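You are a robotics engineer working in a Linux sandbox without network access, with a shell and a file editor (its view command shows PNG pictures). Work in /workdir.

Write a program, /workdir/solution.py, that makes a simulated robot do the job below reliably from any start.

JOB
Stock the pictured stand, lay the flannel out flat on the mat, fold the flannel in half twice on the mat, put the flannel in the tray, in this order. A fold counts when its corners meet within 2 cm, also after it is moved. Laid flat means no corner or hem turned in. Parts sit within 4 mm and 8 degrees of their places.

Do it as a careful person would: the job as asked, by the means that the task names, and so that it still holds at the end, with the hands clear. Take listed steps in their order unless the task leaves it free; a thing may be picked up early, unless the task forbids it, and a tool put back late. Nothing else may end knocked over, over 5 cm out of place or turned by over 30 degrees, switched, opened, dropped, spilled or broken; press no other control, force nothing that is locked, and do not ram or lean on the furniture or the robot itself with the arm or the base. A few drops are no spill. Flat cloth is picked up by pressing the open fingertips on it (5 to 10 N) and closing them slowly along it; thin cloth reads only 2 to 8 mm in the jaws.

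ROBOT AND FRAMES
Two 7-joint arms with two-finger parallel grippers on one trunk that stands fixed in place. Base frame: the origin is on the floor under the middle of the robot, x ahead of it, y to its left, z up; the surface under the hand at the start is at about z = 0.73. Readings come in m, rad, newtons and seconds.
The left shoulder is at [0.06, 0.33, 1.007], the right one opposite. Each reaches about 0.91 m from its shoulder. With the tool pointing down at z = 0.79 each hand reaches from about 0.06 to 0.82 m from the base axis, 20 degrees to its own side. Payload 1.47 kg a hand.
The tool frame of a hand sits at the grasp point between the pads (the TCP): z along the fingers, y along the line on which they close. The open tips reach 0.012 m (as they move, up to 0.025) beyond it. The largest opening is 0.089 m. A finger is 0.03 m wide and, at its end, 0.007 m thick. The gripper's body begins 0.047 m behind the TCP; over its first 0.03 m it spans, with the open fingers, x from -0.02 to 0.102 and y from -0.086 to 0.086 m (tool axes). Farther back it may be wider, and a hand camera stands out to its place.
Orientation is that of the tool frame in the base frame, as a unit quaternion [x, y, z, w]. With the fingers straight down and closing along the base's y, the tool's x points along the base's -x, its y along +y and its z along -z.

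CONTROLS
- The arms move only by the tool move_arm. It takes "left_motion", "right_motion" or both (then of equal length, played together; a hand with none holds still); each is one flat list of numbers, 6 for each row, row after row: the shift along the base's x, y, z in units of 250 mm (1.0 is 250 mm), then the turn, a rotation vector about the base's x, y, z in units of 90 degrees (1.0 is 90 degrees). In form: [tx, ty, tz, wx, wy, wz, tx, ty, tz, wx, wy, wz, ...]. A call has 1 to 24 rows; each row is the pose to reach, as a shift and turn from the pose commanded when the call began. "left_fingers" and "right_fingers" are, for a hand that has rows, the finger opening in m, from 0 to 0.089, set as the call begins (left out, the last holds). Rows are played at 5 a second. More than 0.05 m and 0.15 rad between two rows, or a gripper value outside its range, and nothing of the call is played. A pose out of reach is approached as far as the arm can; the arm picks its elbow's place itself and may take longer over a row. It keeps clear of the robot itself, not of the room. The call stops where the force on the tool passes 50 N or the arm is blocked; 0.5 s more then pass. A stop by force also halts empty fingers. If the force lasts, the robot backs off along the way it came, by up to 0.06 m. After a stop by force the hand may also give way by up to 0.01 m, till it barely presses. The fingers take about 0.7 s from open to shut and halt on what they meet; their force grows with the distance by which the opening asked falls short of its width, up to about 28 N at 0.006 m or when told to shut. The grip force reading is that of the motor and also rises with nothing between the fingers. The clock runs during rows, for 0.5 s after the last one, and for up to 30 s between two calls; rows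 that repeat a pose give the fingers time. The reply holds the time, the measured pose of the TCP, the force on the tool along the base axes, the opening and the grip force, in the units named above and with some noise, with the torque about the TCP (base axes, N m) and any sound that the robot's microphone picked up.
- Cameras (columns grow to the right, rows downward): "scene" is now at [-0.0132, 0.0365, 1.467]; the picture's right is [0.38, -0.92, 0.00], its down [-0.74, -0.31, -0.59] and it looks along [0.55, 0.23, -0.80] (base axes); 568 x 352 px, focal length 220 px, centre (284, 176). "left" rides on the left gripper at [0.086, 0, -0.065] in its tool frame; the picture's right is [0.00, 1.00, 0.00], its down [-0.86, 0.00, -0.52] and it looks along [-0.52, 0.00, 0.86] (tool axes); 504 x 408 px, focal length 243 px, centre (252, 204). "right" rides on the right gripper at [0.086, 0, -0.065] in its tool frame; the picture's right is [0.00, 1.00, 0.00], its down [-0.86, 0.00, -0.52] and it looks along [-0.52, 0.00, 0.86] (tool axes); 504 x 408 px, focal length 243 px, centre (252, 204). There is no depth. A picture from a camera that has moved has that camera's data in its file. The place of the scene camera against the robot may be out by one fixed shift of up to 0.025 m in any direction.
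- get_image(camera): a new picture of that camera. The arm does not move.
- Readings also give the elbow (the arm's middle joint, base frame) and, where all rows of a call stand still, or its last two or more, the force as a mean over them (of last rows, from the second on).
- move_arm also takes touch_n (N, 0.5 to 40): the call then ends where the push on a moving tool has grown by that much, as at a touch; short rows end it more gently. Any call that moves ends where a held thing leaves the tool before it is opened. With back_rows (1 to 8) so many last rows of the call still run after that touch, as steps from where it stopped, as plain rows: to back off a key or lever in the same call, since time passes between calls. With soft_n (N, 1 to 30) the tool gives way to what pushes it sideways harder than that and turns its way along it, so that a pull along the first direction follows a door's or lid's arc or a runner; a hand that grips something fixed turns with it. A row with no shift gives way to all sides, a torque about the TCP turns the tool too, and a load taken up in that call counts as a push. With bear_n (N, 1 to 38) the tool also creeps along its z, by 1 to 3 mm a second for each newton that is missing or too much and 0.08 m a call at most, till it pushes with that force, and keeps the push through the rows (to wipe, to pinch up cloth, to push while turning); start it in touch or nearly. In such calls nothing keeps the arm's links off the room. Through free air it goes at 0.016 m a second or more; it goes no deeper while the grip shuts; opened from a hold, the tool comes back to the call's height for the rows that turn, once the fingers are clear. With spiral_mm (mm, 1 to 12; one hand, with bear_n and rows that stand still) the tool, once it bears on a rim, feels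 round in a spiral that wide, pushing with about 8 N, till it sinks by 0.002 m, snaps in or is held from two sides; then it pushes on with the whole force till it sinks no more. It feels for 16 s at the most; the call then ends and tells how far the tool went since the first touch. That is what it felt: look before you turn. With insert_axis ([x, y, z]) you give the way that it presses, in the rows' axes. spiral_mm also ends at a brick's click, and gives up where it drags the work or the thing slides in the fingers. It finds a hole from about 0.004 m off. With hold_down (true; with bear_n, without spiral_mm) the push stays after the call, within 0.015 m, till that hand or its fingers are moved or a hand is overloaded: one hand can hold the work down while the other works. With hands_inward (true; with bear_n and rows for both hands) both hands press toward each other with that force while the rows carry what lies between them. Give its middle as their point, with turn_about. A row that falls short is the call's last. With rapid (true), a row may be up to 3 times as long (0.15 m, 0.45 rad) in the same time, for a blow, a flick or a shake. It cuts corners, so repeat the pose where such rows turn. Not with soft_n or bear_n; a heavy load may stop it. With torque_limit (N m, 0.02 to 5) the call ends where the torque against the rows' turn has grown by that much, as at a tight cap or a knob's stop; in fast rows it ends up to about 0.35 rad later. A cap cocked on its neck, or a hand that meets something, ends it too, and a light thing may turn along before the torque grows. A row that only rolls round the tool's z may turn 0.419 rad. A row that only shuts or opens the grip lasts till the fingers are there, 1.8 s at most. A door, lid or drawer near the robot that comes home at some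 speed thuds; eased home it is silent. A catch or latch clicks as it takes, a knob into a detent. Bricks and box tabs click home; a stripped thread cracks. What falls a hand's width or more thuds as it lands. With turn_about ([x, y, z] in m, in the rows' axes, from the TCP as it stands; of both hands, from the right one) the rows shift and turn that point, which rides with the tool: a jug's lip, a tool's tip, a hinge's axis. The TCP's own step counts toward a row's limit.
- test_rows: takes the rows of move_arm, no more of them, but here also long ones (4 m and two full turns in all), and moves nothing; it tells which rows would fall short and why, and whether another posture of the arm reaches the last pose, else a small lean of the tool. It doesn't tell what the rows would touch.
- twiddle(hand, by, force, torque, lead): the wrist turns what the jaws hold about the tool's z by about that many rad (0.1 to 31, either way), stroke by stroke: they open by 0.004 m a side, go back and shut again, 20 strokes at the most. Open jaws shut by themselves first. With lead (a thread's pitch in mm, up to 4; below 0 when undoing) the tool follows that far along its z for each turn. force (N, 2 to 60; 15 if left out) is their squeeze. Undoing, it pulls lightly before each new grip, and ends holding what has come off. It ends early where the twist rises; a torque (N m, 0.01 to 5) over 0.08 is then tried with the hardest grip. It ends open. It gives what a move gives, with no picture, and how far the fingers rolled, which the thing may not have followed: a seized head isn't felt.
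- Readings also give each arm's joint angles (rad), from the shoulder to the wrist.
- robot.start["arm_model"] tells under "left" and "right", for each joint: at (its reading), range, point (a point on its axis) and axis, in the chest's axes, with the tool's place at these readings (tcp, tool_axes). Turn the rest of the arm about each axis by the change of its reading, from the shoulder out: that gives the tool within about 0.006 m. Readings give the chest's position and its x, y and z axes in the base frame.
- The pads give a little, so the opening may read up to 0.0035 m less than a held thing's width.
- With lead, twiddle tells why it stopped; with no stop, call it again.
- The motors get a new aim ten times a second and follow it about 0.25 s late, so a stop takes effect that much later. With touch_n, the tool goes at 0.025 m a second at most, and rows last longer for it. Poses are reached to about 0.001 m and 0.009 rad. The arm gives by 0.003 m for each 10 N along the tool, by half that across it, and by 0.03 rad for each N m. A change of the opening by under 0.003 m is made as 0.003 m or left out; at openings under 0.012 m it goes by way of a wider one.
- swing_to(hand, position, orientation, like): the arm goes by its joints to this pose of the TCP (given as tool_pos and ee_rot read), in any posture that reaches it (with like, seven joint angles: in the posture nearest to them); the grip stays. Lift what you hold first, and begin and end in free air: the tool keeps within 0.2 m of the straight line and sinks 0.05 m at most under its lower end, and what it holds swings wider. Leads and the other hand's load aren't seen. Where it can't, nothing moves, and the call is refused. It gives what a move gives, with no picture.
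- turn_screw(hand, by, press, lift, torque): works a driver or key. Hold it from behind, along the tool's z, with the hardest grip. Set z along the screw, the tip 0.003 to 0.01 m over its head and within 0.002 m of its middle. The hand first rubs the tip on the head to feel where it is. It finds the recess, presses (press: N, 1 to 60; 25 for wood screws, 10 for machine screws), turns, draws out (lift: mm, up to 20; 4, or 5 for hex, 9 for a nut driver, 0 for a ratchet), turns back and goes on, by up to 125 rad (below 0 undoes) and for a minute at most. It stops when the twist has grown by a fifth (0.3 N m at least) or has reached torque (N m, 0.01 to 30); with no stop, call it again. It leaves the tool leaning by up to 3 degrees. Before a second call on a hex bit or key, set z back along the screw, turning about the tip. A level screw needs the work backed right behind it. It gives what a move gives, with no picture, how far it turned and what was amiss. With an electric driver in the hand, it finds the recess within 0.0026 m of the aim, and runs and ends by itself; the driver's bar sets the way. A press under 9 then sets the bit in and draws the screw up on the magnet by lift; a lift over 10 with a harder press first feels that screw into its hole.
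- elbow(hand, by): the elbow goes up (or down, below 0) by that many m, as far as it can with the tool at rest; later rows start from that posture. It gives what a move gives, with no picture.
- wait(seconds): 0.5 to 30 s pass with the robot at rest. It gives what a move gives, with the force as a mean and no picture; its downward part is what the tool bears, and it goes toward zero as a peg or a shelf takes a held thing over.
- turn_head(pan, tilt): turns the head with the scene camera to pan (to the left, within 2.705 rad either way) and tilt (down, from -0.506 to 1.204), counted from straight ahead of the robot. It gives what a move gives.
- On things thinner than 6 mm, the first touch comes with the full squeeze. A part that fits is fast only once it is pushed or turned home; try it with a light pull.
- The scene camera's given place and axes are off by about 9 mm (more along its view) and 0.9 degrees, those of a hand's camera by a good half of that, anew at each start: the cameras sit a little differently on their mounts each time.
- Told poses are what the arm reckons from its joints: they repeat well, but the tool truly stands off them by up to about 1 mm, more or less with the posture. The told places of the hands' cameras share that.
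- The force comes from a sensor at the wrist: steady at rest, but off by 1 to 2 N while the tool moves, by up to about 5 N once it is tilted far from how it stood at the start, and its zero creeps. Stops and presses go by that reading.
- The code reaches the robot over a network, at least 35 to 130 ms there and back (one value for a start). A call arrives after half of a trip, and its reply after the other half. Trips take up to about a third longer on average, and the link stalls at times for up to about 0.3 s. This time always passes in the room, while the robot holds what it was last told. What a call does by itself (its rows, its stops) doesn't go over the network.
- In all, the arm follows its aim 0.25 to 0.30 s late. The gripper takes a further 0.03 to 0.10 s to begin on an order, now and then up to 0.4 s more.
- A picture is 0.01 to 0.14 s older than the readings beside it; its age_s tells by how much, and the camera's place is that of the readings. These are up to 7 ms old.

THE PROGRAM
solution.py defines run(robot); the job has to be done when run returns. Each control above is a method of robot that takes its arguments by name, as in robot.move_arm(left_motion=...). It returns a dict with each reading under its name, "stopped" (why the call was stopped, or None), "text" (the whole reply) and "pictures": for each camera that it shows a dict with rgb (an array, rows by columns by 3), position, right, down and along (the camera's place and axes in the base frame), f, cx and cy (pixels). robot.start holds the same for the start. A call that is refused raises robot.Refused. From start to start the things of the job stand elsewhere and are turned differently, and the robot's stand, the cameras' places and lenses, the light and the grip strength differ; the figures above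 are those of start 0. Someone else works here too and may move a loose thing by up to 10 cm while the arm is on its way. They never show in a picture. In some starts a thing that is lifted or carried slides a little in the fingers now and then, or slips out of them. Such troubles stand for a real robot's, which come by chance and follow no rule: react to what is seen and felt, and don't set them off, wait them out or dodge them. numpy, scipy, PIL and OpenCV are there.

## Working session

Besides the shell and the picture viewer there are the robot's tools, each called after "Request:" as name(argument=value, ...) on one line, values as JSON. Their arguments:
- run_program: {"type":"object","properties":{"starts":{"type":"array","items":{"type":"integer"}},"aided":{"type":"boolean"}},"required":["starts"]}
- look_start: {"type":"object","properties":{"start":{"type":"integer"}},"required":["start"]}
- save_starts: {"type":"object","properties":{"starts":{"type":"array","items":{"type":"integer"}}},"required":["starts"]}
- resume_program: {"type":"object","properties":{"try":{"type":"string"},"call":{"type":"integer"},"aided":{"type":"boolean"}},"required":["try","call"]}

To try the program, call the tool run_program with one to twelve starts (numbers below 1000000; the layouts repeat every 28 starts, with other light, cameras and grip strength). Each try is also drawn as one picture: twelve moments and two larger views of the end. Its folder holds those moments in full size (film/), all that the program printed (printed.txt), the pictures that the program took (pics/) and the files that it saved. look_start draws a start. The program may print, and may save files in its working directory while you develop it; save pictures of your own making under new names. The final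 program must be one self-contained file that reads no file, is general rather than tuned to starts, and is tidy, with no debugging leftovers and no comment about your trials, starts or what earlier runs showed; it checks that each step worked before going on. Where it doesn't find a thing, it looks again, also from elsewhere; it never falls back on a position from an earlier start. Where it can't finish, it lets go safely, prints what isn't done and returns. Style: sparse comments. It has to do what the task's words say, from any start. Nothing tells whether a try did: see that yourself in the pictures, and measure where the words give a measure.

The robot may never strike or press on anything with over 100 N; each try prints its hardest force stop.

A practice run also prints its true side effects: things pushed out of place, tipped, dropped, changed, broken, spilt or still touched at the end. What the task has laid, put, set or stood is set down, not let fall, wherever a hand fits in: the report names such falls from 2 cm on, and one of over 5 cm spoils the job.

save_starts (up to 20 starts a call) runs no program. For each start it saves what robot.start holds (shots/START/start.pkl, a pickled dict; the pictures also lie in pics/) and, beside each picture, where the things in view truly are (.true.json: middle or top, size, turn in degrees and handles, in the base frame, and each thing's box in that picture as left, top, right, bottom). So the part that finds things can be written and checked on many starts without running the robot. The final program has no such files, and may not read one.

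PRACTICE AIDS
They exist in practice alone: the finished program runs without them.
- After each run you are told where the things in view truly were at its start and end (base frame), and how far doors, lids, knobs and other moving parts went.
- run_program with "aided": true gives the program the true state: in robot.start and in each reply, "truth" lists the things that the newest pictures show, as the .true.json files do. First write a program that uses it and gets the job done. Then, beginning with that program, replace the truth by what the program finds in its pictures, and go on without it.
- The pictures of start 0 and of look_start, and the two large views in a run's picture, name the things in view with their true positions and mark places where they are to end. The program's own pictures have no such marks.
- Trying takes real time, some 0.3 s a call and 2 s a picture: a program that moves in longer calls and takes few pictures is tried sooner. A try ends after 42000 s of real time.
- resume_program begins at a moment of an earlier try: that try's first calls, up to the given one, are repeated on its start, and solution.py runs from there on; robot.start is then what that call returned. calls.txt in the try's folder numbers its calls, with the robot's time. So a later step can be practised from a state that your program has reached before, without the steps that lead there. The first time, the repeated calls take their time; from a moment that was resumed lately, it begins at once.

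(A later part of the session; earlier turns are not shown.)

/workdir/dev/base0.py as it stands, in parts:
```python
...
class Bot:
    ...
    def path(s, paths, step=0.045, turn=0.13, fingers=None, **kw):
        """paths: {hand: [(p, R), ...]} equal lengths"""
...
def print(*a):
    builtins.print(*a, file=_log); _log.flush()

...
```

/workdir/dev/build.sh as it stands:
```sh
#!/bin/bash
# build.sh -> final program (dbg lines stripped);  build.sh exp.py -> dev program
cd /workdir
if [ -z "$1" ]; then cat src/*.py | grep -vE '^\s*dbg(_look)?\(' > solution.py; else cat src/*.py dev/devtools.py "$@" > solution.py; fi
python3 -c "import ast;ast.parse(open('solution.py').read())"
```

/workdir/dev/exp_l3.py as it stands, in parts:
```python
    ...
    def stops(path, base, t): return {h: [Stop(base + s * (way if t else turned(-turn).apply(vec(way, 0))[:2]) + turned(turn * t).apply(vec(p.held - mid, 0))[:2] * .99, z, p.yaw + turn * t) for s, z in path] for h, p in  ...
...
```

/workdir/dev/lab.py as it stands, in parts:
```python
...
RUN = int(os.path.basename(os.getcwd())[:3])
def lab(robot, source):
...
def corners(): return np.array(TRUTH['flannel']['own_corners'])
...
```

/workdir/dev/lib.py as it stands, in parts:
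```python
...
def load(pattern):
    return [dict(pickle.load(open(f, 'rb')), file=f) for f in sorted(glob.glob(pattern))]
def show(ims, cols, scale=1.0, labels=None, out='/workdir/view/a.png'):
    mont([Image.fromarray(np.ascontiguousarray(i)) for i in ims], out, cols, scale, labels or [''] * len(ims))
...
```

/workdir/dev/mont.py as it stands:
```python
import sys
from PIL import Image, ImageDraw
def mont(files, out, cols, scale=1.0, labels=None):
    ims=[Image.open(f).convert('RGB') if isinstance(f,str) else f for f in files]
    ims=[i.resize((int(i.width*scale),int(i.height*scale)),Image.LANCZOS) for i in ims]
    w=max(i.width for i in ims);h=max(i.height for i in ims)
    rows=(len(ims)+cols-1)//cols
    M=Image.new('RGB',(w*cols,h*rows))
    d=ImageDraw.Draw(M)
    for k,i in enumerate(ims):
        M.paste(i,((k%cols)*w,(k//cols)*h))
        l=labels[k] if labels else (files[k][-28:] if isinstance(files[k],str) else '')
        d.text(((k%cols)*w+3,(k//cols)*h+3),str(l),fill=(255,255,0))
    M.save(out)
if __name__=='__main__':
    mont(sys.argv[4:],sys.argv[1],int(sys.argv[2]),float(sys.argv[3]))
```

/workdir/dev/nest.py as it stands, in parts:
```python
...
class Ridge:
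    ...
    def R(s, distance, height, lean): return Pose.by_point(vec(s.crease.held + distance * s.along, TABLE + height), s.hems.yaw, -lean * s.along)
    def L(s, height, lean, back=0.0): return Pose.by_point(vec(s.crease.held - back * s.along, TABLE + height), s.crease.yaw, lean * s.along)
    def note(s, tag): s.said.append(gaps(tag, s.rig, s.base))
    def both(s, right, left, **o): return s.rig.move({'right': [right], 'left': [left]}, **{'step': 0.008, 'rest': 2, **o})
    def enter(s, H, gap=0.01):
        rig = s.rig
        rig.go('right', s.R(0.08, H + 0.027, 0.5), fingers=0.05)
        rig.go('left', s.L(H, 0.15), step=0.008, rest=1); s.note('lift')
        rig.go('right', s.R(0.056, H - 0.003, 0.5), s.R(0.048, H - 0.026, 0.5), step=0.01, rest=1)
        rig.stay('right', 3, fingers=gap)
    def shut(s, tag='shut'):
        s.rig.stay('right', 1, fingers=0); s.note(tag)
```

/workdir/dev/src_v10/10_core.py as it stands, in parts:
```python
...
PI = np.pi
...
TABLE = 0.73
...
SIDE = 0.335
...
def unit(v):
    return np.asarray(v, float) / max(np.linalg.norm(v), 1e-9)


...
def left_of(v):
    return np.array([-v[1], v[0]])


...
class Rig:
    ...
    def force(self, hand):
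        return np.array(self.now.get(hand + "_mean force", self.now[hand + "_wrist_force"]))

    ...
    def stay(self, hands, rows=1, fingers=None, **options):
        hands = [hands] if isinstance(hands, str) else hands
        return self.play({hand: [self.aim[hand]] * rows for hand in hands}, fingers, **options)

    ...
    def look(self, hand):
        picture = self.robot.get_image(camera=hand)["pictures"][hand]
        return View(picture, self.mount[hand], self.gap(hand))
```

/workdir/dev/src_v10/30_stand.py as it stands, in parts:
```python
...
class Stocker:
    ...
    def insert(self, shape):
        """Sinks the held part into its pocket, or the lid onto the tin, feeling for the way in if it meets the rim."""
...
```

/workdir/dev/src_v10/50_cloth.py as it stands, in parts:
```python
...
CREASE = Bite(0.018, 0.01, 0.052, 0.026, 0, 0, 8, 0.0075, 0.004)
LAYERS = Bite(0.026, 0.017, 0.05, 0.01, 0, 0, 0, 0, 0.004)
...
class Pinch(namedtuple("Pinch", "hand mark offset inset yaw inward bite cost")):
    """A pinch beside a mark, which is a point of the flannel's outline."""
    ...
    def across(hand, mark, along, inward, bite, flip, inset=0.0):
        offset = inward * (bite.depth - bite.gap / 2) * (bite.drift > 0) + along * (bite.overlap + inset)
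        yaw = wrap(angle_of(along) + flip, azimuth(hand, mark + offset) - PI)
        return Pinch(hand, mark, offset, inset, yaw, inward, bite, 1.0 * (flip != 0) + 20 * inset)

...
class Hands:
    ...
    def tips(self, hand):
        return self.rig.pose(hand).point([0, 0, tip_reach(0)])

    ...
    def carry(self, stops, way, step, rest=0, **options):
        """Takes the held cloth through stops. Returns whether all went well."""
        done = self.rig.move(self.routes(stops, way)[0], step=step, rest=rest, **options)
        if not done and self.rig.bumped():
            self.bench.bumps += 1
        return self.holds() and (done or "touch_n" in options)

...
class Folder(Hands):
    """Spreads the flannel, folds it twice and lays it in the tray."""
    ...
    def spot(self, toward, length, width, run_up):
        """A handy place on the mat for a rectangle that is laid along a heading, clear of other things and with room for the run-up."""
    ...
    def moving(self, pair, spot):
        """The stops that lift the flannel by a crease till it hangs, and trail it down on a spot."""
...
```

```bash
cd /workdir && cat dev/exp_c7.py | cut -c1-240; diff dev/src_v9/50_cloth.py src/50_cloth.py | cut -c1-200 | head -150
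```

```text
_run = run
CAP = {'t': 800}
class Capped(Spy):
    def __getattr__(s, name):
        if s.last['t'] > CAP['t']: raise Trouble('time cap')
        return Spy.__getattr__(s, name)
_survey = Bench.survey
def _told(bench):
    _survey(bench)
    print(errors(bench), '\nwall', bench.wall - bench[MAT].p[1], bench.rig.mount)
Bench.survey = _told
Stocker.run = Stocker.steady_stand

def true_state():
    t = TRUTH.get('flannel'); c = np.array(t['own_corners'])
    worst = 1000 * max(norm(a - b) for a in c for b in c)
    pairs = sorted(1000 * norm(c[i] - c[j]) for i in range(4) for j in range(i))[:2]
    return t, c, worst, pairs
LINE, BASE = [], {}
def dbg(*a):
    print(*a)
    if a[0] == 'pinch': LINE.append('g' + ','.join('%.1f' % (1000 * g) for g in a[3]))
    elif str(a[0]).startswith('choose'): LINE.append(a[0][7:10])
    elif str(a[0]).startswith('curl'): LINE.append(a[0].replace(' ', '') + a[1].replace(' ', '') + 'b%d' % a[2].max())
    elif a[0] == 'STEP':
        t, c, worst, pairs = true_state()
        builtins.print(a[1], ' '.join(LINE), 'o%.2f' % t['lies_open'], 'A%.0f' % worst if worst < 90 else 'P%.0f,%.0f' % tuple(pairs) if pairs[1] < 60 else '',
                       'z' + ','.join('%d' % round(1000 * (z - .73)) for z in c[:, 2]), '>%d' % a[3], a[4], flush=True)
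        LINE.clear()

VARIANTS = {'Q1': (0.058, 0.024, 0.016, 0.26, 0.011, 0), 'Q2': (0.075, 0.033, 0.02, 0.3, 0.013, 0), 'Q3': (0.09, 0.042, 0.024, 0.35, 0.016, 0), 'Q4': (0.058, 0.02, 0.014, 0.26, 0.011, -0.25)}
def _layers(self, crease, hems):
    name = sorted(VARIANTS)[(START // 28 + START % 28) % len(VARIANTS)]
    H, z, push, lean, short, pitch = VARIANTS[name]
    r = Ridge(self, crease, hems, BASE); r.enter(H)
    r.both(r.R(r.span - short, z, lean), r.L(H, pitch / 2)); r.note('slid')
    r.both(r.R(r.span - short, z - push, lean), r.L(H - push, pitch), step=0.005); r.note('low')
    r.shut(); LINE.append(name + ' ' + r.said[1] + ' ' + r.said[3])
    self.holding['right'] = hems
    return self.holds() and 0.0032 < self.rig.gap('right') < 0.009
Folder.take_layers = _layers
LAYERS = LAYERS._replace(depth=0.026)
_look = dbg_look
def dbg_look(folder, tag, hands=None):
    _look(folder, tag, hands)
    if tag in ('high', 'down') and 'order' in BASE and true_state()[2] < 90:
        e = np.round((true_state()[1][BASE['order']] - folder.tips('right')) * 1000).astype(int)
        LINE.append('hang%s' % (-e[:, 2]).tolist() if tag == 'high' else 'dx%s dy%s' % (e[:, 0].tolist(), e[:, 1].tolist()))
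def extra_views(self, o):
    self.bench.park('left')
    for v in ((0.13, -4.4, 0.9), (0.16, -3.6, 0.3)): self.bench.view_of('right', o.box[2], *v)
    self.bench.park('right')
def _frun(self):
    def untouched_sheet(outline): return not self.touched and outline.unevenness() < 0.016
    def untouched_strip(outline): return not self.touched and outline.is_folded(SIDE / 2, SIDE, self.leeway + 0.004)
    def flat(o):
        self.smoothed = True
        c = true_state()[1]; BASE['order'] = [int(np.argmax(c @ w)) for w in ([1, -1, 0], [1, 1, 0], [-1, 1, 0], [-1, -1, 0])]
        return self.is_flat(o)
    def strip(o):
        print('verdict strip', self.is_strip(o)); BASE['c'] = true_state()[1]
        return true_state()[3][1] <= 26 and true_state()[2] > 300 and o.is_folded(SIDE / 2, SIDE, 0.01)
    def packet(o):
        LINE.append('v%d%d' % (self.is_packet(o), self.is_loose_packet(o))); extra_views(self, o); return true_state()[2] < 45
    def stowed(o):
        LINE.append('v%d' % self.is_stowed(o)); extra_views(self, o); return True
    steps = [Step(self.spread, flat, None, 0.42, HEM.top, "flat"),
             Step(self.first_fold, strip, untouched_sheet, 0.35, CREASE.top, "fold1"),
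             Step(self.second_fold, packet, untouched_strip, 0.28, PACKET.top, "fold2"),
             Step(self.stow, stowed, lambda o: true_state()[2] < 45, 0.3, PACKET.top, "stow")]
    self.bench.lowest = TABLE + 0.13
    Clearer(self.bench).run()
    done, stalls, outline = 0, 0, self.look()
    for count in range(99):
        was, step, self.touched, self.leeway = done, steps[done], False, 0.0003 * max(0, min(count, 12) - 8)
        finished = step.do(outline)
        self.let_go()
        outline = self.look(step.height, step.top)
        if finished and step.worked(outline): done, stalls = done + 1, 0
        elif done and stalls < 2 and step.repeatable(outline): stalls += 1
        else: done = 0
        dbg("STEP", step.name, "->", done, "t=%.0f" % self.rig.now["t"])
        if done == len(steps) or was >= 2 and done == 0: return
Folder.run = _frun
def run(robot):
    spy = Capped(robot)
    _run(spy)
    builtins.print('end t=%.0f' % spy.last['t'])
12c12
< LAYERS = Bite(0.045, 0.017, 0.05, 0.01, 0, 0, 0, 0, 0.004)
---
> LAYERS = Bite(0.026, 0.017, 0.05, 0.01, 0, 0, 0, 0, 0.004)
206,207c206,208
<         """Pinches two layers at their open hems. Lifting their crease raises a ridge in both; nearly shut fingers run down it to the hems."""
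<         rig, hand, along = self.rig, hems.hand, unit(hems.held - crease.held)
---
>         """Pinches two layers at their open hems. Lifting their crease raises a ridge in both; nearly shut fingers run down it
>         to the hems and sink, which nests the outer layer on the inner one."""
>         rig, hand, along, span = self.rig, hems.hand, unit(hems.held - crease.held), norm(hems.held - crease.held)
212,213c213,214
<         def raised(lean):
<             return Pose.by_point(vec(crease.held, TABLE + 0.058), crease.yaw, lean * along)
---
>         def raised(height, lean=0.0):
>             return Pose.by_point(vec(crease.held, TABLE + height), crease.yaw, lean * along)
215,218c216,218
<         rig.go(hand, astride(0.08, 0.085, 0.5), fingers=hems.bite.gap)
<         rig.go(crease.hand, raised(0.15), step=0.008, rest=1)
<         dbg_look(self, "lift", [hand])
<         rig.go(hand, astride(0.056, 0.055, 0.5), astride(0.048, 0.032, 0.5), step=0.01, rest=1)
---
>         rig.go(hand, astride(0.08, 0.112, 0.5), fingers=hems.bite.gap)
>         rig.go(crease.hand, raised(0.085, 0.15), step=0.008, rest=1)
>         rig.go(hand, astride(0.056, 0.082, 0.5), astride(0.048, 0.059, 0.5), step=0.01, rest=1)
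220c220,221
<         rig.move({hand: [astride(norm(hems.held - crease.held) - 0.011, 0.01, 0.26)], crease.hand: [raised(0)]}, step=0.008, rest=2)
---
>         for low, high, step in ((0.039, 0.085, 0.008), (0.016, 0.062, 0.005)):
>             rig.move({hand: [astride(span - 0.015, low, 0.33)], crease.hand: [raised(high)]}, step=step, rest=2)
297c298
<         self.rolled, self.smoothed, self.peeled = [], False, False
---
>         self.peeled = False
458,472d458
<     def smooth(self, corner, way):
<         """Strokes a corner outward with the shut fingertips, just clear of the cloth, so that it unrolls."""
<         options, floor = [], self.bench.support(corner - 0.02 * way) - TABLE
<         for hand, flip in itertools.product(HANDS, (-PI / 2, PI / 2)):
<             yaw = wrap(angle_of(way) + flip, azimuth(hand, corner) - PI)
<             route, cost = self.routes({hand: [Stop(corner + way * ahead, floor + up, yaw)
<                                               for ahead, up in ((-0.06, 0.04), (-0.055, 0.005), (-0.035, 0.003), (0.002, 0.003), (0.006, 0.04))]}, way)
<             options.append((cost + 0.05 * abs(yaw + PI / 2) + 0.5 * norm(corner - SHOULDER[hand][:2]), hand, route[hand]))
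<         cost, hand, route = min(options, key=lambda option: option[0])
<         dbg("stroke", hand, round(cost, 2), corner_truth(corner))
<         self.bench.park(other_hand(hand))
<         if cost < 4 and self.bench.travel(hand, route[0], fingers=0):
<             self.rig.go(hand, route[1], step=0.012, rest=1)
<             self.rig.go(hand, *route[2:], step=0.008, rest=1)
< 
485,490c471
<         """One step toward a flat flannel: rolled corners are smoothed, a hem is taken and laid afresh or, if none can be, a tip is drawn out."""
<         rolled, self.rolled, self.smoothed = self.rolled, [], bool(self.rolled)
<         for corner in rolled:
<             self.smooth(corner, unit(corner - outline.middle))
<         if rolled:
<             return True
---
>         """One step toward a flat flannel: a hem is taken and laid afresh or, if none can be, a tip is drawn out."""
506,508c487,494
<         """Whether it lies open and square on the mat, with the corner that will end up on top not curled up. Notes corners to smooth."""
<         uneven, blunt = outline.unevenness(), outline.bluntness()
<         if uneven > 0.022 or self.bench[MAT].inset(outline.corners).min() < -0.012:
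---
>         """Whether it lies open and square on the mat, with its far corners, which end up on the outside of the packet, not curled up."""
>         def curl(index, yaw):
>             height = outline.curl(outline.corners[index], self.bench.view_of("left", outline.corners[index], 0.13, yaw, 1.0))
>             dbg("curl %.1f" % (1000 * height), corner_truth(outline.corners[index]))
>             return height
> 
>         dbg("flat %.1f %.1f" % (1000 * outline.unevenness(), 1000 * outline.shear()), (1000 * outline.bluntness()).round())
>         if max(outline.unevenness() - 0.011, outline.bluntness().max() - 0.0095) > self.leeway:
510,514c496
<         curl = outline.curl(outline.corners[2], self.bench.view_of("left", outline.corners[2], 0.13, -1.0, 1.0))
<         dbg("curl %.1f shear %.1f" % (1000 * curl, 1000 * outline.shear()), corner_truth(outline.corners[2]), (1000 * blunt).round())
<         if not self.smoothed:
<             self.rolled = list(outline.frame[(blunt > 0.0065) | (curl > vec(1, 1, 0.0085, 1))])
<         if self.rolled or max(uneven - 0.011, blunt.max() - 0.0095) > self.leeway:
---
>         if self.bench[MAT].inset(outline.corners).min() < -0.012:
516,517c498,501
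<         self.doubts = 0 if max(curl, 0.8 * outline.shear()) < 0.0065 + 0.002 * self.doubts else self.doubts + 1
<         return self.doubts == 0
---
>         limit = 0.0065 + 0.0015 * self.doubts
>         even = 0.8 * outline.shear() < limit and curl(2, -1.0) < limit and curl(3, 1.0 - 2 * PI) < limit
>         self.doubts = 0 if even else self.doubts + 1
>         return even
524c508
<         turn, span, stops = wrap(angle_of(spot.way) + PI / 2 - angle_of(left - right), 0, PI), 0.99 * norm(left - right), {}
---
>         turn, span, stops = wrap(angle_of(spot.way) - PI / 2 - angle_of(left - right)), 0.99 * norm(left - right), {}
530c514,516
<             path = [((left + right) / 2, length + 0.04, 0)] + [(end - spot.way * short, up, turn) for short, up in trailing(length, spot.run_up, floor)]
---
>             path = [(end - spot.way * short, up, turn) for short, up in trailing(length, spot.run_up, floor)]
>             shares = np.arange(0, 1, 0.55 / max(abs(turn), 0.55))
>             path = [((1 - share) * (left + right) / 2 + share * path[0][0], path[0][1], share * turn) for share in shares] + path
545c531
<         return self.carry({hand: stops[:2] for hand, stops in self.moving(pair, spot).items()}, spot.way, 0.022, rest=1)
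---
>         return self.carry({hand: stops[:-5] for hand, stops in self.moving(pair, spot).items()}, spot.way, 0.022, rest=1)
554,555c540,541
<         if not (self.carry({hand: stops[hand][1:3] for hand in HANDS}, spot.way, 0.02, rest=2)
<                 and self.carry({hand: stops[hand][3:] for hand in HANDS}, spot.way, 0.024, rest=1)):
---
>         if not (self.carry({hand: stops[hand][-6:-4] for hand in HANDS}, spot.way, 0.02, rest=2)
>                 and self.carry({hand: stops[hand][-4:] for hand in HANDS}, spot.way, 0.024, rest=1)):
563c549,550
<         """Lifts the flannel by its middle so that its halves hang together, and lays it down as a strip with the crease on the left."""
---
>         """Lifts the flannel by its middle so that its halves hang together, turns it and lays it down as a strip with the crease
>         on the left and the near half, whose corners were pinched last, underneath."""
565c552
<         return self.take_up(outline, outline.midline(2), (SHEET, SHEET), spot) and self.lay_down(spot)
---
>         return self.take_up(outline, outline.midline(3), (SHEET, SHEET), spot) and self.lay_down(spot)
```

```bash
cd /workdir && grep -n -E "take_layers|take_together|close<" runs/062_start462/trace.txt | cut -c1-230 | tail -32 | head -24; grep -E "^plan|^outline" runs/062_start462/log.txt | cut -c1-330; sed -n 1,3p runs/062_start462/calls.txt; cat dev/lab_n1.py | cut -c1-200; cat dev/q5.py
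```

```text
145:145 close<take_tip<take_hem move_arm t=223.9 {'left_fingers': 0.019999999999999997, 'bear_n': 6} | l [0.5356, 0.2726, 0.7564] F[0.2, -0.6, 6.4] g0.0161/0.1 J[-0.0, 0.4, 0.1, 2.2, -0.1, 0.6, 0.7] 
146:146 close<take_tip<take_hem move_arm t=225.2 {'left_fingers': 0.012, 'bear_n': 6} | l [0.5338, 0.2763, 0.7559] F[0.5, -0.3, 6.0] g0.0099/0.1 J[-0.0, 0.4, 0.1, 2.2, -0.1, 0.6, 0.7] 
147:147 close<take_tip<take_hem move_arm t=230.8 {'left_fingers': 0.0} | l [0.5336, 0.2766, 0.7562] F[0.06, 0.53, 7.05] g0.0029/7.7 J[-0.0, 0.4, 0.1, 2.2, -0.1, 0.5, 0.7] 
148:148 close<take_tip<take_hem move_arm t=232.2 {} | l [0.5307, 0.277, 0.7724] F[0.2, -0.1, -0.2] g0.0029/8.5 J[-0.0, 0.3, 0.2, 2.2, -0.1, 0.6, 0.6] 
180:180 press<take_together<take_both move_arm t=290.2 {} | l [0.437, 0.4405, 0.7604] F[0.0, 0.2, -0.1] g0.0484/0.0 J[-0.5, 0.2, 0.2, 2.5, -0.1, 0.4, 1.3] | r [0.4221, 0.1304, 0.7602] F[0.1, 0.3, -0.1] g0.048/0.0 J[0.5, 0.7, 0.5, 
182:182 close<take_together<take_both move_arm t=293.2 {'left_fingers': 0.03933333333333333, 'right_fingers': 0.03933333333333333, 'bear_n': 6} | l [0.4379, 0.4406, 0.7559] F[-0.8, -0.2, 6.4] g0.0392/1.8 J[-0.5, 0.2, 0.2, 2.5, -0.
183:183 close<take_together<take_both move_arm t=294.2 {'left_fingers': 0.030666666666666665, 'right_fingers': 0.030666666666666665, 'bear_n': 6} | l [0.4381, 0.4408, 0.7566] F[-0.6, 0.2, 7.4] g0.0297/1.0 J[-0.5, 0.2, 0.2, 2.5, -0
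184:184 close<take_together<take_both move_arm t=295.2 {'left_fingers': 0.022, 'right_fingers': 0.022, 'bear_n': 6} | l [0.4377, 0.4406, 0.7569] F[-1.4, -0.2, 7.7] g0.0196/0.5 J[-0.5, 0.2, 0.2, 2.5, -0.1, 0.4, 1.3] | r [0.422, 0.1
185:185 close<take_together<take_both move_arm t=296.8 {} | l [0.4367, 0.4399, 0.7602] F[0.3, 0.0, -0.1] g0.0224/0.1 J[-0.5, 0.2, 0.2, 2.5, -0.1, 0.4, 1.3] | r [0.4222, 0.1304, 0.7586] F[0.3, 0.3, -0.3] g0.022/0.0 J[0.5, 0.7, 0.4,
186:186 close<take_together<take_both move_arm t=297.7 {'left_fingers': 0.0, 'right_fingers': 0.0} | l [0.4367, 0.4399, 0.7602] F[0.26, -0.16, -0.17] g0.0024/27.6 J[-0.5, 0.2, 0.2, 2.5, -0.1, 0.4, 1.3] | r [0.4222, 0.1303, 0.7586]
187:187 close<take_together<take_both move_arm t=299.1 {} | l [0.4367, 0.44, 0.7794] F[0.4, -0.4, -0.2] g0.0024/27.8 J[-0.5, 0.1, 0.2, 2.5, -0.1, 0.5, 1.3] | r [0.4218, 0.1303, 0.7785] F[-0.1, 0.4, -0.1] g0.0024/27.9 J[0.5, 0.7, 0
210:210 press<take_together<take_both move_arm t=338.2 {} | l [0.4291, 0.3538, 0.7628] F[0.0, 0.3, -0.1] g0.0519/0.0 J[-0.3, 0.1, 0.2, 2.6, -0.1, 0.4, 1.5] 
212:212 close<take_together<take_both move_arm t=341.2 {'left_fingers': 0.043333333333333335, 'bear_n': 8} | l [0.4309, 0.3541, 0.7556] F[-1.4, 0.5, 9.4] g0.0436/2.8 J[-0.3, 0.1, 0.2, 2.6, -0.1, 0.4, 1.6] 
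213:213 close<take_together<take_both move_arm t=342.2 {'left_fingers': 0.034666666666666665, 'bear_n': 8} | l [0.4308, 0.3538, 0.7566] F[-0.8, -0.6, 9.2] g0.0341/2.1 J[-0.3, 0.1, 0.2, 2.6, -0.1, 0.4, 1.6] 
214:214 close<take_together<take_both move_arm t=343.2 {'left_fingers': 0.026, 'bear_n': 8} | l [0.4309, 0.3539, 0.7571] F[-0.8, -0.2, 8.8] g0.0244/1.1 J[-0.3, 0.1, 0.2, 2.6, -0.1, 0.4, 1.6] 
215:215 close<take_together<take_both move_arm t=344.7 {} | l [0.4288, 0.3534, 0.7615] F[0.2, -0.1, 0.1] g0.0268/0.0 J[-0.3, 0.1, 0.2, 2.6, -0.1, 0.4, 1.6] 
216:216 close<take_together<take_both move_arm t=345.7 {'left_fingers': 0.0} | l [0.4289, 0.3534, 0.7615] F[0.16, -0.1, 0.15] g0.0035/27.5 J[-0.3, 0.1, 0.2, 2.6, -0.1, 0.4, 1.6] 
217:217 close<take_together<take_both move_arm t=347.1 {} | l [0.4288, 0.3534, 0.7815] F[0.2, -0.1, -0.4] g0.0035/28.4 J[-0.3, 0.1, 0.3, 2.6, -0.0, 0.5, 1.5] 
218:218 take_layers<take_both<take_up move_arm t=348.5 {'right_fingers': 0.05} | r [0.4283, 0.2613, 0.8638] F[0.1, -0.2, -0.3] g0.0495/0.1 J[0.5, 0.7, 0.6, 1.6, -0.2, 0.5, 2.6] 
219:219 take_layers<take_both<take_up move_arm t=350.9 {} | l [0.4295, 0.3575, 0.8401] F[-0.1, -0.2, -0.6] g0.0035/27.7 J[-0.3, -0.1, 0.2, 2.6, 0.3, 0.7, 1.2] 
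220:220 take_layers<take_both<take_up move_arm t=353.1 {} | r [0.429, 0.2936, 0.8115] F[-0.2, -0.2, -0.2] g0.0495/0.0 J[0.6, 0.9, 0.5, 1.5, -0.2, 0.4, 2.6] 
221:221 take_layers<take_both<take_up move_arm t=359.1 {'right_fingers': 0.01} | r [0.4288, 0.2936, 0.8114] F[-0.05, -0.37, -0.14] g0.0092/0.3 J[0.6, 0.9, 0.5, 1.5, -0.2, 0.4, 2.6] 
222:222 take_layers<take_both<take_up move_arm t=362.1 {} | l [0.4286, 0.3534, 0.8396] F[0.32, 0.13, -0.25] g0.0035/27.9 J[-0.3, -0.1, 0.3, 2.6, 0.1, 0.7, 1.5] | r [0.4281, 0.2196, 0.7933] F[-0.06, -0.04, -0.15] g0.0092/0.0 J[0.5,
223:223 take_layers<take_both<take_up move_arm t=364.1 {} | l [0.4287, 0.3534, 0.8177] F[0.22, 0.04, -0.27] g0.0035/27.5 J[-0.3, -0.1, 0.3, 2.6, 0.0, 0.6, 1.5] | r [0.4278, 0.2203, 0.7699] F[-0.2, -0.03, 0.19] g0.0092/0.7 J[0.5, 0
outline 0.258 uneven 248.7 [0.1767 0.2339] open 0.25 top 0.798  own 346,301,5 396,266,1 542,213,1 522,406,2 fill 0.700 True
outline 0.713 uneven 97.0 [0.3277 0.3207] open 0.71 top 0.769  own 244,151,1 553,257,5 389,451,6 214,459,2 fill 0.762 True
outline 1.011 uneven 2.6 [0.3387 0.3413] open 1.0 top 0.741  own 257,128,10 272,459,9 607,442,6 584,112,1 fill 0.981 True
plan 1.42 Spot(middle=array([0.4272, 0.2819]), way=array([0., 1.]), run_up=0.11) [(array([0.4376, 0.4525]), np.float64(-1.62)), (array([0.4212, 0.1192]), np.float64(-1.62))]
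outline 0.505 uneven 172.5 [0.1696 0.3438] open 0.49 top 0.748 PAIRS 10 13 own 259,215,1 593,205,1 593,194,8 259,205,1 fill 0.971 True
plan 0.07 Spot(middle=array([0.39  , 0.2324]), way=array([-1.,  0.]), run_up=0.11) [(array([0.429 , 0.3635]), np.float64(-1.58)), (array([0.4277, 0.1963]), np.float64(-4.72))]
outline 0.267 uneven 245.7 [0.1722 0.1862] open 0.27 top 0.765 ALL 34 own 479,161,2 485,159,7 467,142,9 455,143,2 fill 0.934 True
plan 0.0 Spot(middle=array([ 0.38  , -0.0424]), way=array([-0.9998,  0.0179]), run_up=0.08) [(array([0.3082, 0.318 ]), np.float64(-1.63)), (array([0.2988, 0.1501]), np.float64(-4.77))]
outline 0.269 uneven 244.8 [0.1746 0.1859] open 0.28 top 0.765 ALL 25 own 471,-103,6 474,-104,11 458,-123,13 456,-116,5 fill 0.931 True
1 0.8 s move_arm
2 2.8 s move_arm
3 2.9 s get_image
ORDER = [0, 3, 2, 1]
def setup(robot, source, order):
    rig, bench = lab(robot, source); f = Folder(bench)
    bench.lowest = TABLE + 0.13
    C, D = f.tips('left')[:2], f.tips('right')[:2]; a = unit(D - C)
    f.holding = {'left': Pinch.across('left', C, a, left_of(a), CREASE, 0)._replace(yaw=rig.aim['left'].yaw), 'right': Pinch.across('right', D, -a, left_of(a), LAYERS, 0)._replace(yaw=rig.aim['right']
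    ORDER[:] = order
    return rig, bench, f
def note(f, tag, hands=('right',)):
    def call():
        for h in hands: f.rig.look(h)
    call.__code__ = call.__code__.replace(co_name='dbg' + tag)
    call()
    c = corners()[ORDER]; e = np.round((c - f.tips('right')) * 1000).astype(int); r = np.round((c - c[1]) * 1000).astype(int)
    builtins.print('%-6s' % tag, 'tips z%.0f' % (1000 * (f.tips('right')[2] - TABLE)), 'F%.1f,%.1f' % (f.rig.force('left')[2], f.rig.force('right')[2]), 'dx', e[:, 0], 'dz', -e[:, 2], 'rel x', r[:, 0]
def along(f, path, ys, x0, step=0.022, rest=1):
    f.carry({h: [Stop(vec(x0 + s, ys[h]), up, f.rig.aim[h].yaw) for s, up in path] for h in HANDS}, vec(-1, 0), step, rest=rest)
def run(robot):
    rig, bench, f = setup(robot, '060_start443', [0, 3, 2, 1])
    ys = {'left': .244, 'right': .103}; x0 = .312
    along(f, [(.13, .18), (.255, .18)], ys, x0); note(f, 'high')
    along(f, [(.255, .147)], ys, x0, rest=2); note(f, 'a')
    along(f, [(.19, .118)], ys, x0); note(f, 'b')
    along(f, [(.13, .085)], ys, x0); note(f, 'c')
    along(f, [(.07, .05)], ys, x0); note(f, 'd')
    along(f, [(.02, .026)], ys, x0); note(f, 'e')
    along(f, [(0, .018)], ys, x0); note(f, 'f')
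    along(f, [(.03, .06), (.12, .18), (.255, .18)], ys, x0); note(f, 'high2')
    along(f, [(.255, .147)], ys, x0, rest=2)
    along(f, [(.116, .122), (.03, .037), (.012, .018), (0, .01)], ys, x0); note(f, 'down2')
    f.release(vec(-1, 0)); note(f, 'free')
import sys; sys.path.insert(0,'/workdir/dev')
from lib import *
ims=[];lab=[]
run=sys.argv[1]
for tag,k in (('shut',0),('high',1),('down',1)):
  for s in sys.argv[2:]:
    d='/workdir/runs/%s_start%s'%(run,s)
    P=[p for p in load(d+'/p*_right_dbg%s.pkl'%tag)]
    P=[p for p in P if tag!='shut' or 'take_layers' in p['by'] or '_layers' in p['by']]
    if len(P)<=k: continue
    p=P[k]; im=p['rgb'][160:300,215:295].astype(np.float32)/255
    im=cv2.resize((np.clip(im*1.5,0,1)**0.55*255).astype(np.uint8)[::-1,::-1],None,fx=2.4,fy=2.4,interpolation=cv2.INTER_CUBIC)
    ims.append(im); lab.append(s+' '+tag)
show(ims,len(sys.argv[2:]),1,lab)
```

```bash
cd /workdir && cat > dev/lab_p1.py <<'EOF'

def setup(robot, source, marks, order, base, overlap):
    rig, bench = lab(robot, source); f = Folder(bench); bench.lowest = TABLE + 0.13
    a = unit(marks[1] - marks[0])
    pair = {'left': Pinch.across('left', marks[0], a, left_of(a), CREASE, 0)._replace(yaw=rig.aim['left'].yaw),
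            'right': Pinch.across('right', marks[1], -a, left_of(a), LAYERS._replace(overlap=overlap), 0)._replace(yaw=rig.aim['right'].yaw)}
    return f, pair, Ridge(f, pair['left'], pair['right'], {'c': np.array(base) / 1000 + [0, 0, .73], 'order': order})
def hang(f, pair, r):
    f.holding = dict(pair); spot = f.spot(PI, SIDE / 2, SIDE / 2, 0.11)
    f.carry({hand: stops[:1] for hand, stops in f.moving(pair, spot).items()}, spot.way, 0.022, rest=3)
    def dbghigh(): f.rig.look('right')
    dbghigh()
    c = corners()[r.base['order']]; e = np.round((c - f.tips('right')) * 1000).astype(int)
    builtins.print(' | '.join(r.said), '\nHANG', -e[:, 2], 'dy', e[:, 1], 's=%.1f' % ((e[0, 2] + e[3, 2] - e[1, 2] - e[2, 2]) / 2), 'F', f.rig.force('right'))
def plain(r):
    r.enter(0.085); end = r.span - 0.015
    r.both(r.R(end, 0.039, 0.33), r.L(0.085, 0)); r.note('slid')
    r.both(r.R(end, 0.016, 0.33), r.L(0.062, 0), step=0.005); r.shut()
def pitched(r):
    r.enter(0.085); end = r.span - 0.015
    r.both(r.R(end, 0.039, 0.33), r.L(0.085, 0.15)); r.note('slid')
    r.both(r.R(end, 0.016, 0.33), r.L(0.07, 0.3), step=0.005); r.shut()
def inch(r, lift=0.0):
    r.enter(0.085); end = r.span - 0.015
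    for d, z in ((0.066, 0.054), (0.09, 0.046)):
        r.both(r.R(d, z, 0.42), r.L(0.085, 0.1)); r.shut('st')
        if lift: r.both(r.R(d, z + lift, 0.42), r.L(0.085, 0.1))
        r.rig.stay('right', 3, fingers=0.012)
    r.both(r.R(end, 0.039, 0.33), r.L(0.085, 0)); r.note('slid')
    r.both(r.R(end, 0.016, 0.33), r.L(0.062, 0), step=0.005); r.shut()
def ratchet(r):
    plain(r); end = r.span - 0.015
    r.both(r.R(end, 0.045, 0.33), r.L(0.075, 0))
    r.rig.stay('right', 3, fingers=0.012); r.note('open')
    r.both(r.R(end, 0.025, 0.33), r.L(0.075, 0), step=0.005); r.shut()
PLAN = {63: (plain, 0.032), 64: (inch, 0.027), 65: (pitched, 0.027), 66: (lambda r: inch(r, 0.015), 0.027), 67: (ratchet, 0.027)}
def run(robot):
    how, overlap = PLAN[RUN]
    f, pair, r = setup(robot, '062_start462', np.array([[0.429, 0.3635], [0.4277, 0.1963]]), [2, 1, 0, 3], [[259, 215, 1], [593, 205, 1], [593, 194, 8], [259, 205, 1]], overlap)
    how(r); hang(f, pair, r)
EOF
dev/build.sh dev/lab.py dev/nest.py dev/lab_p1.py; sed -n 216,218p runs/062_start462/calls.txt
```

```text
216 345.7 s move_arm
217 347.1 s move_arm
218 348.5 s move_arm
```

Request:
resume_program(try="062_start462", call=217, aided=true)

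```text
start 462: the program ran to its end; ended at 369 s after 12 calls; force stops 0; side effects: purple cloth is still touched; picture: runs/063_start462/film.png
truly, at the start (base frame, m): polishing stand middle [0.581, 0.645, 0.75], turned 93.0 degrees; wax tin middle [0.422, 0.709, 0.753], turned 68.0 degrees; buffing block middle [0.413, 0.578, 0.759], turned 36.0 degrees; rouge bar middle [0.373, 0.502, 0.767], turned -65.0 degrees; wax tin lid middle [0.326, 0.588, 0.745], turned -116.0 degrees; flannel middle [0.475, 0.293, 0.751], its own corners [[0.346, 0.301, 0.735], [0.396, 0.266, 0.731], [0.542, 0.213, 0.731], [0.522, 0.406, 0.732]], 25% lying open; mat top [0.45, 0.245, 0.73], turned -90.0 degrees; cloth tray top [0.383, 0.001, 0.734], turned -97.0 degrees; tray middle [0.383, 0.001, 0.741], turned -97.0 degrees; polishing board middle [0.406, 0.593, 0.735], turned -93.0 degrees; leaflet middle [0.727, 0.257, 0.863], turned -90.0 degrees
truly, at the end (base frame, m): polishing stand middle [0.538, 0.605, 0.751], turned 93.0 degrees; wax tin middle [0.422, 0.709, 0.753], turned 68.0 degrees; buffing block middle [0.413, 0.578, 0.759], turned 36.0 degrees; rouge bar middle [0.373, 0.502, 0.767], turned -65.0 degrees; wax tin lid middle [0.326, 0.588, 0.745], turned -116.0 degrees; flannel middle [0.426, 0.276, 0.848], its own corners [[0.427, 0.209, 0.763], [0.433, 0.206, 0.762], [0.456, 0.192, 0.782], [0.41, 0.191, 0.784]], 7% lying open; mat top [0.45, 0.245, 0.73], turned -90.0 degrees; cloth tray top [0.383, -0.041, 0.734], turned -91.0 degrees; polishing board middle [0.406, 0.593, 0.735], turned -93.0 degrees; tray middle [0.383, -0.041, 0.741], turned -91.0 degrees; leaflet middle [0.755, 0.258, 0.863], turned -90.0 degrees
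lift in38/35 dy33/29 g49.5 | slid in49/44 dy32/29 g9.2 | shut in46/42 dy33/29 g3.5 
HANG [129 149 148 127] dy [-37 -23 -20 -38] s=20.5 F [ 0.25  0.87 -0.43]
```

```bash
cd /workdir; ls runs | tail -3; cat > dev/q6.py <<'EOF'
import sys; sys.path.insert(0,'/workdir/dev')
from lib import *
ims=[];lab=[]
for run in sys.argv[2:]:
    d=glob.glob('/workdir/runs/%s_*'%run)[0]
    for f in sorted(glob.glob(d+'/p*_right_dbg*.pkl')):
        p=pickle.load(open(f,'rb')); im=p['rgb'][110:330,172:332].astype(np.float32)/255
        ims.append(cv2.resize((np.clip(im*1.5,0,1)**0.6*255).astype(np.uint8)[::-1,::-1],None,fx=2,fy=2,interpolation=cv2.INTER_CUBIC)); lab.append(run+' '+f.split('dbg')[-1][:-4])
show(ims,int(sys.argv[1]),1,lab)
EOF
python3 dev/q6.py 4 063
```

```text
062_start470
062_start473
063_start462
```

View /workdir/view/a.png

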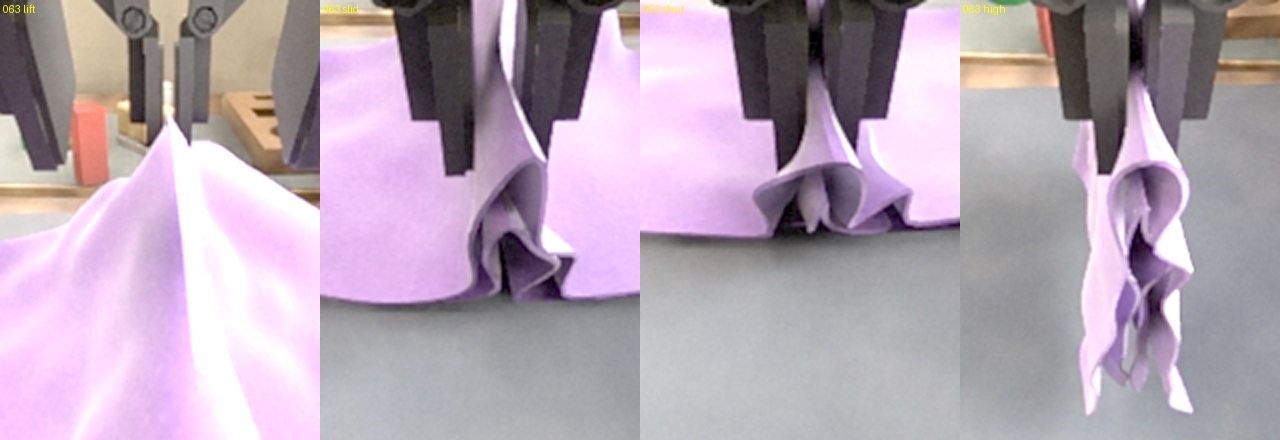

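Request:
resume_program(try="062_start462", call=217, aided=true)

```text
start 462: the program ran to its end; ended at 381 s after 20 calls; force stops 0; side effects: purple cloth is still touched; picture: runs/064_start462/film.png
truly, at the start (base frame, m): polishing stand middle [0.581, 0.645, 0.75], turned 93.0 degrees; wax tin middle [0.422, 0.709, 0.753], turned 68.0 degrees; buffing block middle [0.413, 0.578, 0.759], turned 36.0 degrees; rouge bar middle [0.373, 0.502, 0.767], turned -65.0 degrees; wax tin lid middle [0.326, 0.588, 0.745], turned -116.0 degrees; flannel middle [0.475, 0.293, 0.751], its own corners [[0.346, 0.301, 0.735], [0.396, 0.266, 0.731], [0.542, 0.213, 0.731], [0.522, 0.406, 0.732]], 25% lying open; mat top [0.45, 0.245, 0.73], turned -90.0 degrees; cloth tray top [0.383, 0.001, 0.734], turned -97.0 degrees; tray middle [0.383, 0.001, 0.741], turned -97.0 degrees; polishing board middle [0.406, 0.593, 0.735], turned -93.0 degrees; leaflet middle [0.727, 0.257, 0.863], turned -90.0 degrees
truly, at the end (base frame, m): polishing stand middle [0.538, 0.605, 0.751], turned 93.0 degrees; wax tin middle [0.422, 0.709, 0.753], turned 68.0 degrees; buffing block middle [0.413, 0.578, 0.759], turned 36.0 degrees; rouge bar middle [0.373, 0.502, 0.767], turned -65.0 degrees; wax tin lid middle [0.326, 0.588, 0.745], turned -116.0 degrees; flannel middle [0.427, 0.278, 0.846], its own corners [[0.426, 0.211, 0.761], [0.43, 0.211, 0.757], [0.455, 0.193, 0.781], [0.405, 0.195, 0.783]], 7% lying open; cloth tray top [0.383, -0.041, 0.734], turned -91.0 degrees; polishing board middle [0.406, 0.593, 0.735], turned -93.0 degrees; tray middle [0.383, -0.041, 0.741], turned -91.0 degrees; leaflet middle [0.755, 0.258, 0.863], turned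 -90.0 degrees
lift in38/35 dy33/29 g49.5 | st in50/45 dy32/29 g3.3 | st in50/45 dy32/29 g4.0 | slid in49/45 dy32/29 g12.1 | shut in48/42 dy32/30 g4.0 
HANG [130 154 150 128] dy [-31 -13 -13 -29] s=23.0 F [ 0.21  0.26 -0.24]
```

Request:
resume_program(try="062_start462", call=217, aided=true)

```text
start 462: the program ran to its end; ended at 369 s after 12 calls; force stops 0; side effects: purple cloth is still touched; picture: runs/065_start462/film.png
truly, at the start (base frame, m): polishing stand middle [0.581, 0.645, 0.75], turned 93.0 degrees; wax tin middle [0.422, 0.709, 0.753], turned 68.0 degrees; buffing block middle [0.413, 0.578, 0.759], turned 36.0 degrees; rouge bar middle [0.373, 0.502, 0.767], turned -65.0 degrees; wax tin lid middle [0.326, 0.588, 0.745], turned -116.0 degrees; flannel middle [0.475, 0.293, 0.751], its own corners [[0.346, 0.301, 0.735], [0.396, 0.266, 0.731], [0.542, 0.213, 0.731], [0.522, 0.406, 0.732]], 25% lying open; mat top [0.45, 0.245, 0.73], turned -90.0 degrees; cloth tray top [0.383, 0.001, 0.734], turned -97.0 degrees; tray middle [0.383, 0.001, 0.741], turned -97.0 degrees; polishing board middle [0.406, 0.593, 0.735], turned -93.0 degrees; leaflet middle [0.727, 0.257, 0.863], turned -90.0 degrees
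truly, at the end (base frame, m): polishing stand middle [0.538, 0.605, 0.751], turned 93.0 degrees; wax tin middle [0.422, 0.709, 0.753], turned 68.0 degrees; buffing block middle [0.413, 0.578, 0.759], turned 36.0 degrees; rouge bar middle [0.373, 0.502, 0.767], turned -65.0 degrees; wax tin lid middle [0.326, 0.588, 0.745], turned -116.0 degrees; flannel middle [0.427, 0.274, 0.856], its own corners [[0.436, 0.197, 0.782], [0.443, 0.196, 0.78], [0.462, 0.192, 0.797], [0.414, 0.192, 0.796]], 8% lying open; mat top [0.45, 0.245, 0.73], turned -90.0 degrees; cloth tray top [0.383, -0.041, 0.734], turned -91.0 degrees; polishing board middle [0.406, 0.593, 0.735], turned -93.0 degrees; tray middle [0.383, -0.041, 0.741], turned -91.0 degrees; leaflet middle [0.755, 0.258, 0.863], turned -90.0 degrees
lift in37/35 dy33/29 g49.5 | slid in49/44 dy32/29 g9.2 | shut in52/47 dy31/27 g4.4 
HANG [114 131 129 115] dy [-32 -28 -27 -32] s=15.5 F [ 0.26  0.33 -0.46]
```

Request:
resume_program(try="062_start462", call=217, aided=true)

```text
start 462: the program ran to its end; ended at 384 s after 22 calls; force stops 0; side effects: purple cloth is still touched; picture: runs/066_start462/film.png
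truly, at the start (base frame, m): polishing stand middle [0.581, 0.645, 0.75], turned 93.0 degrees; wax tin middle [0.422, 0.709, 0.753], turned 68.0 degrees; buffing block middle [0.413, 0.578, 0.759], turned 36.0 degrees; rouge bar middle [0.373, 0.502, 0.767], turned -65.0 degrees; wax tin lid middle [0.326, 0.588, 0.745], turned -116.0 degrees; flannel middle [0.475, 0.293, 0.751], its own corners [[0.346, 0.301, 0.735], [0.396, 0.266, 0.731], [0.542, 0.213, 0.731], [0.522, 0.406, 0.732]], 25% lying open; mat top [0.45, 0.245, 0.73], turned -90.0 degrees; cloth tray top [0.383, 0.001, 0.734], turned -97.0 degrees; tray middle [0.383, 0.001, 0.741], turned -97.0 degrees; polishing board middle [0.406, 0.593, 0.735], turned -93.0 degrees; leaflet middle [0.727, 0.257, 0.863], turned -90.0 degrees
truly, at the end (base frame, m): polishing stand middle [0.538, 0.605, 0.751], turned 93.0 degrees; wax tin middle [0.422, 0.709, 0.753], turned 68.0 degrees; buffing block middle [0.413, 0.578, 0.759], turned 36.0 degrees; rouge bar middle [0.373, 0.502, 0.767], turned -65.0 degrees; wax tin lid middle [0.326, 0.588, 0.745], turned -116.0 degrees; flannel middle [0.427, 0.273, 0.851], its own corners [[0.426, 0.197, 0.771], [0.43, 0.199, 0.768], [0.452, 0.189, 0.787], [0.409, 0.189, 0.79]], 7% lying open; mat top [0.45, 0.245, 0.73], turned -90.0 degrees; cloth tray top [0.383, -0.041, 0.734], turned -91.0 degrees; polishing board middle [0.406, 0.593, 0.735], turned -93.0 degrees; tray middle [0.383, -0.041, 0.741], turned -91.0 degrees; leaflet middle [0.755, 0.258, 0.863], turned -90.0 degrees
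lift in38/35 dy33/29 g49.5 | st in50/45 dy32/29 g3.3 | st in60/54 dy31/28 g4.0 | slid in62/57 dy30/27 g12.1 | shut in57/52 dy31/28 g4.0 
HANG [124 143 140 121] dy [-34 -24 -26 -34] s=19.0 F [ 0.38  1.65 -0.42]
```

```bash
cd /workdir; python3 dev/q6.py 6 064 065 066
```

```text
(no output)
```

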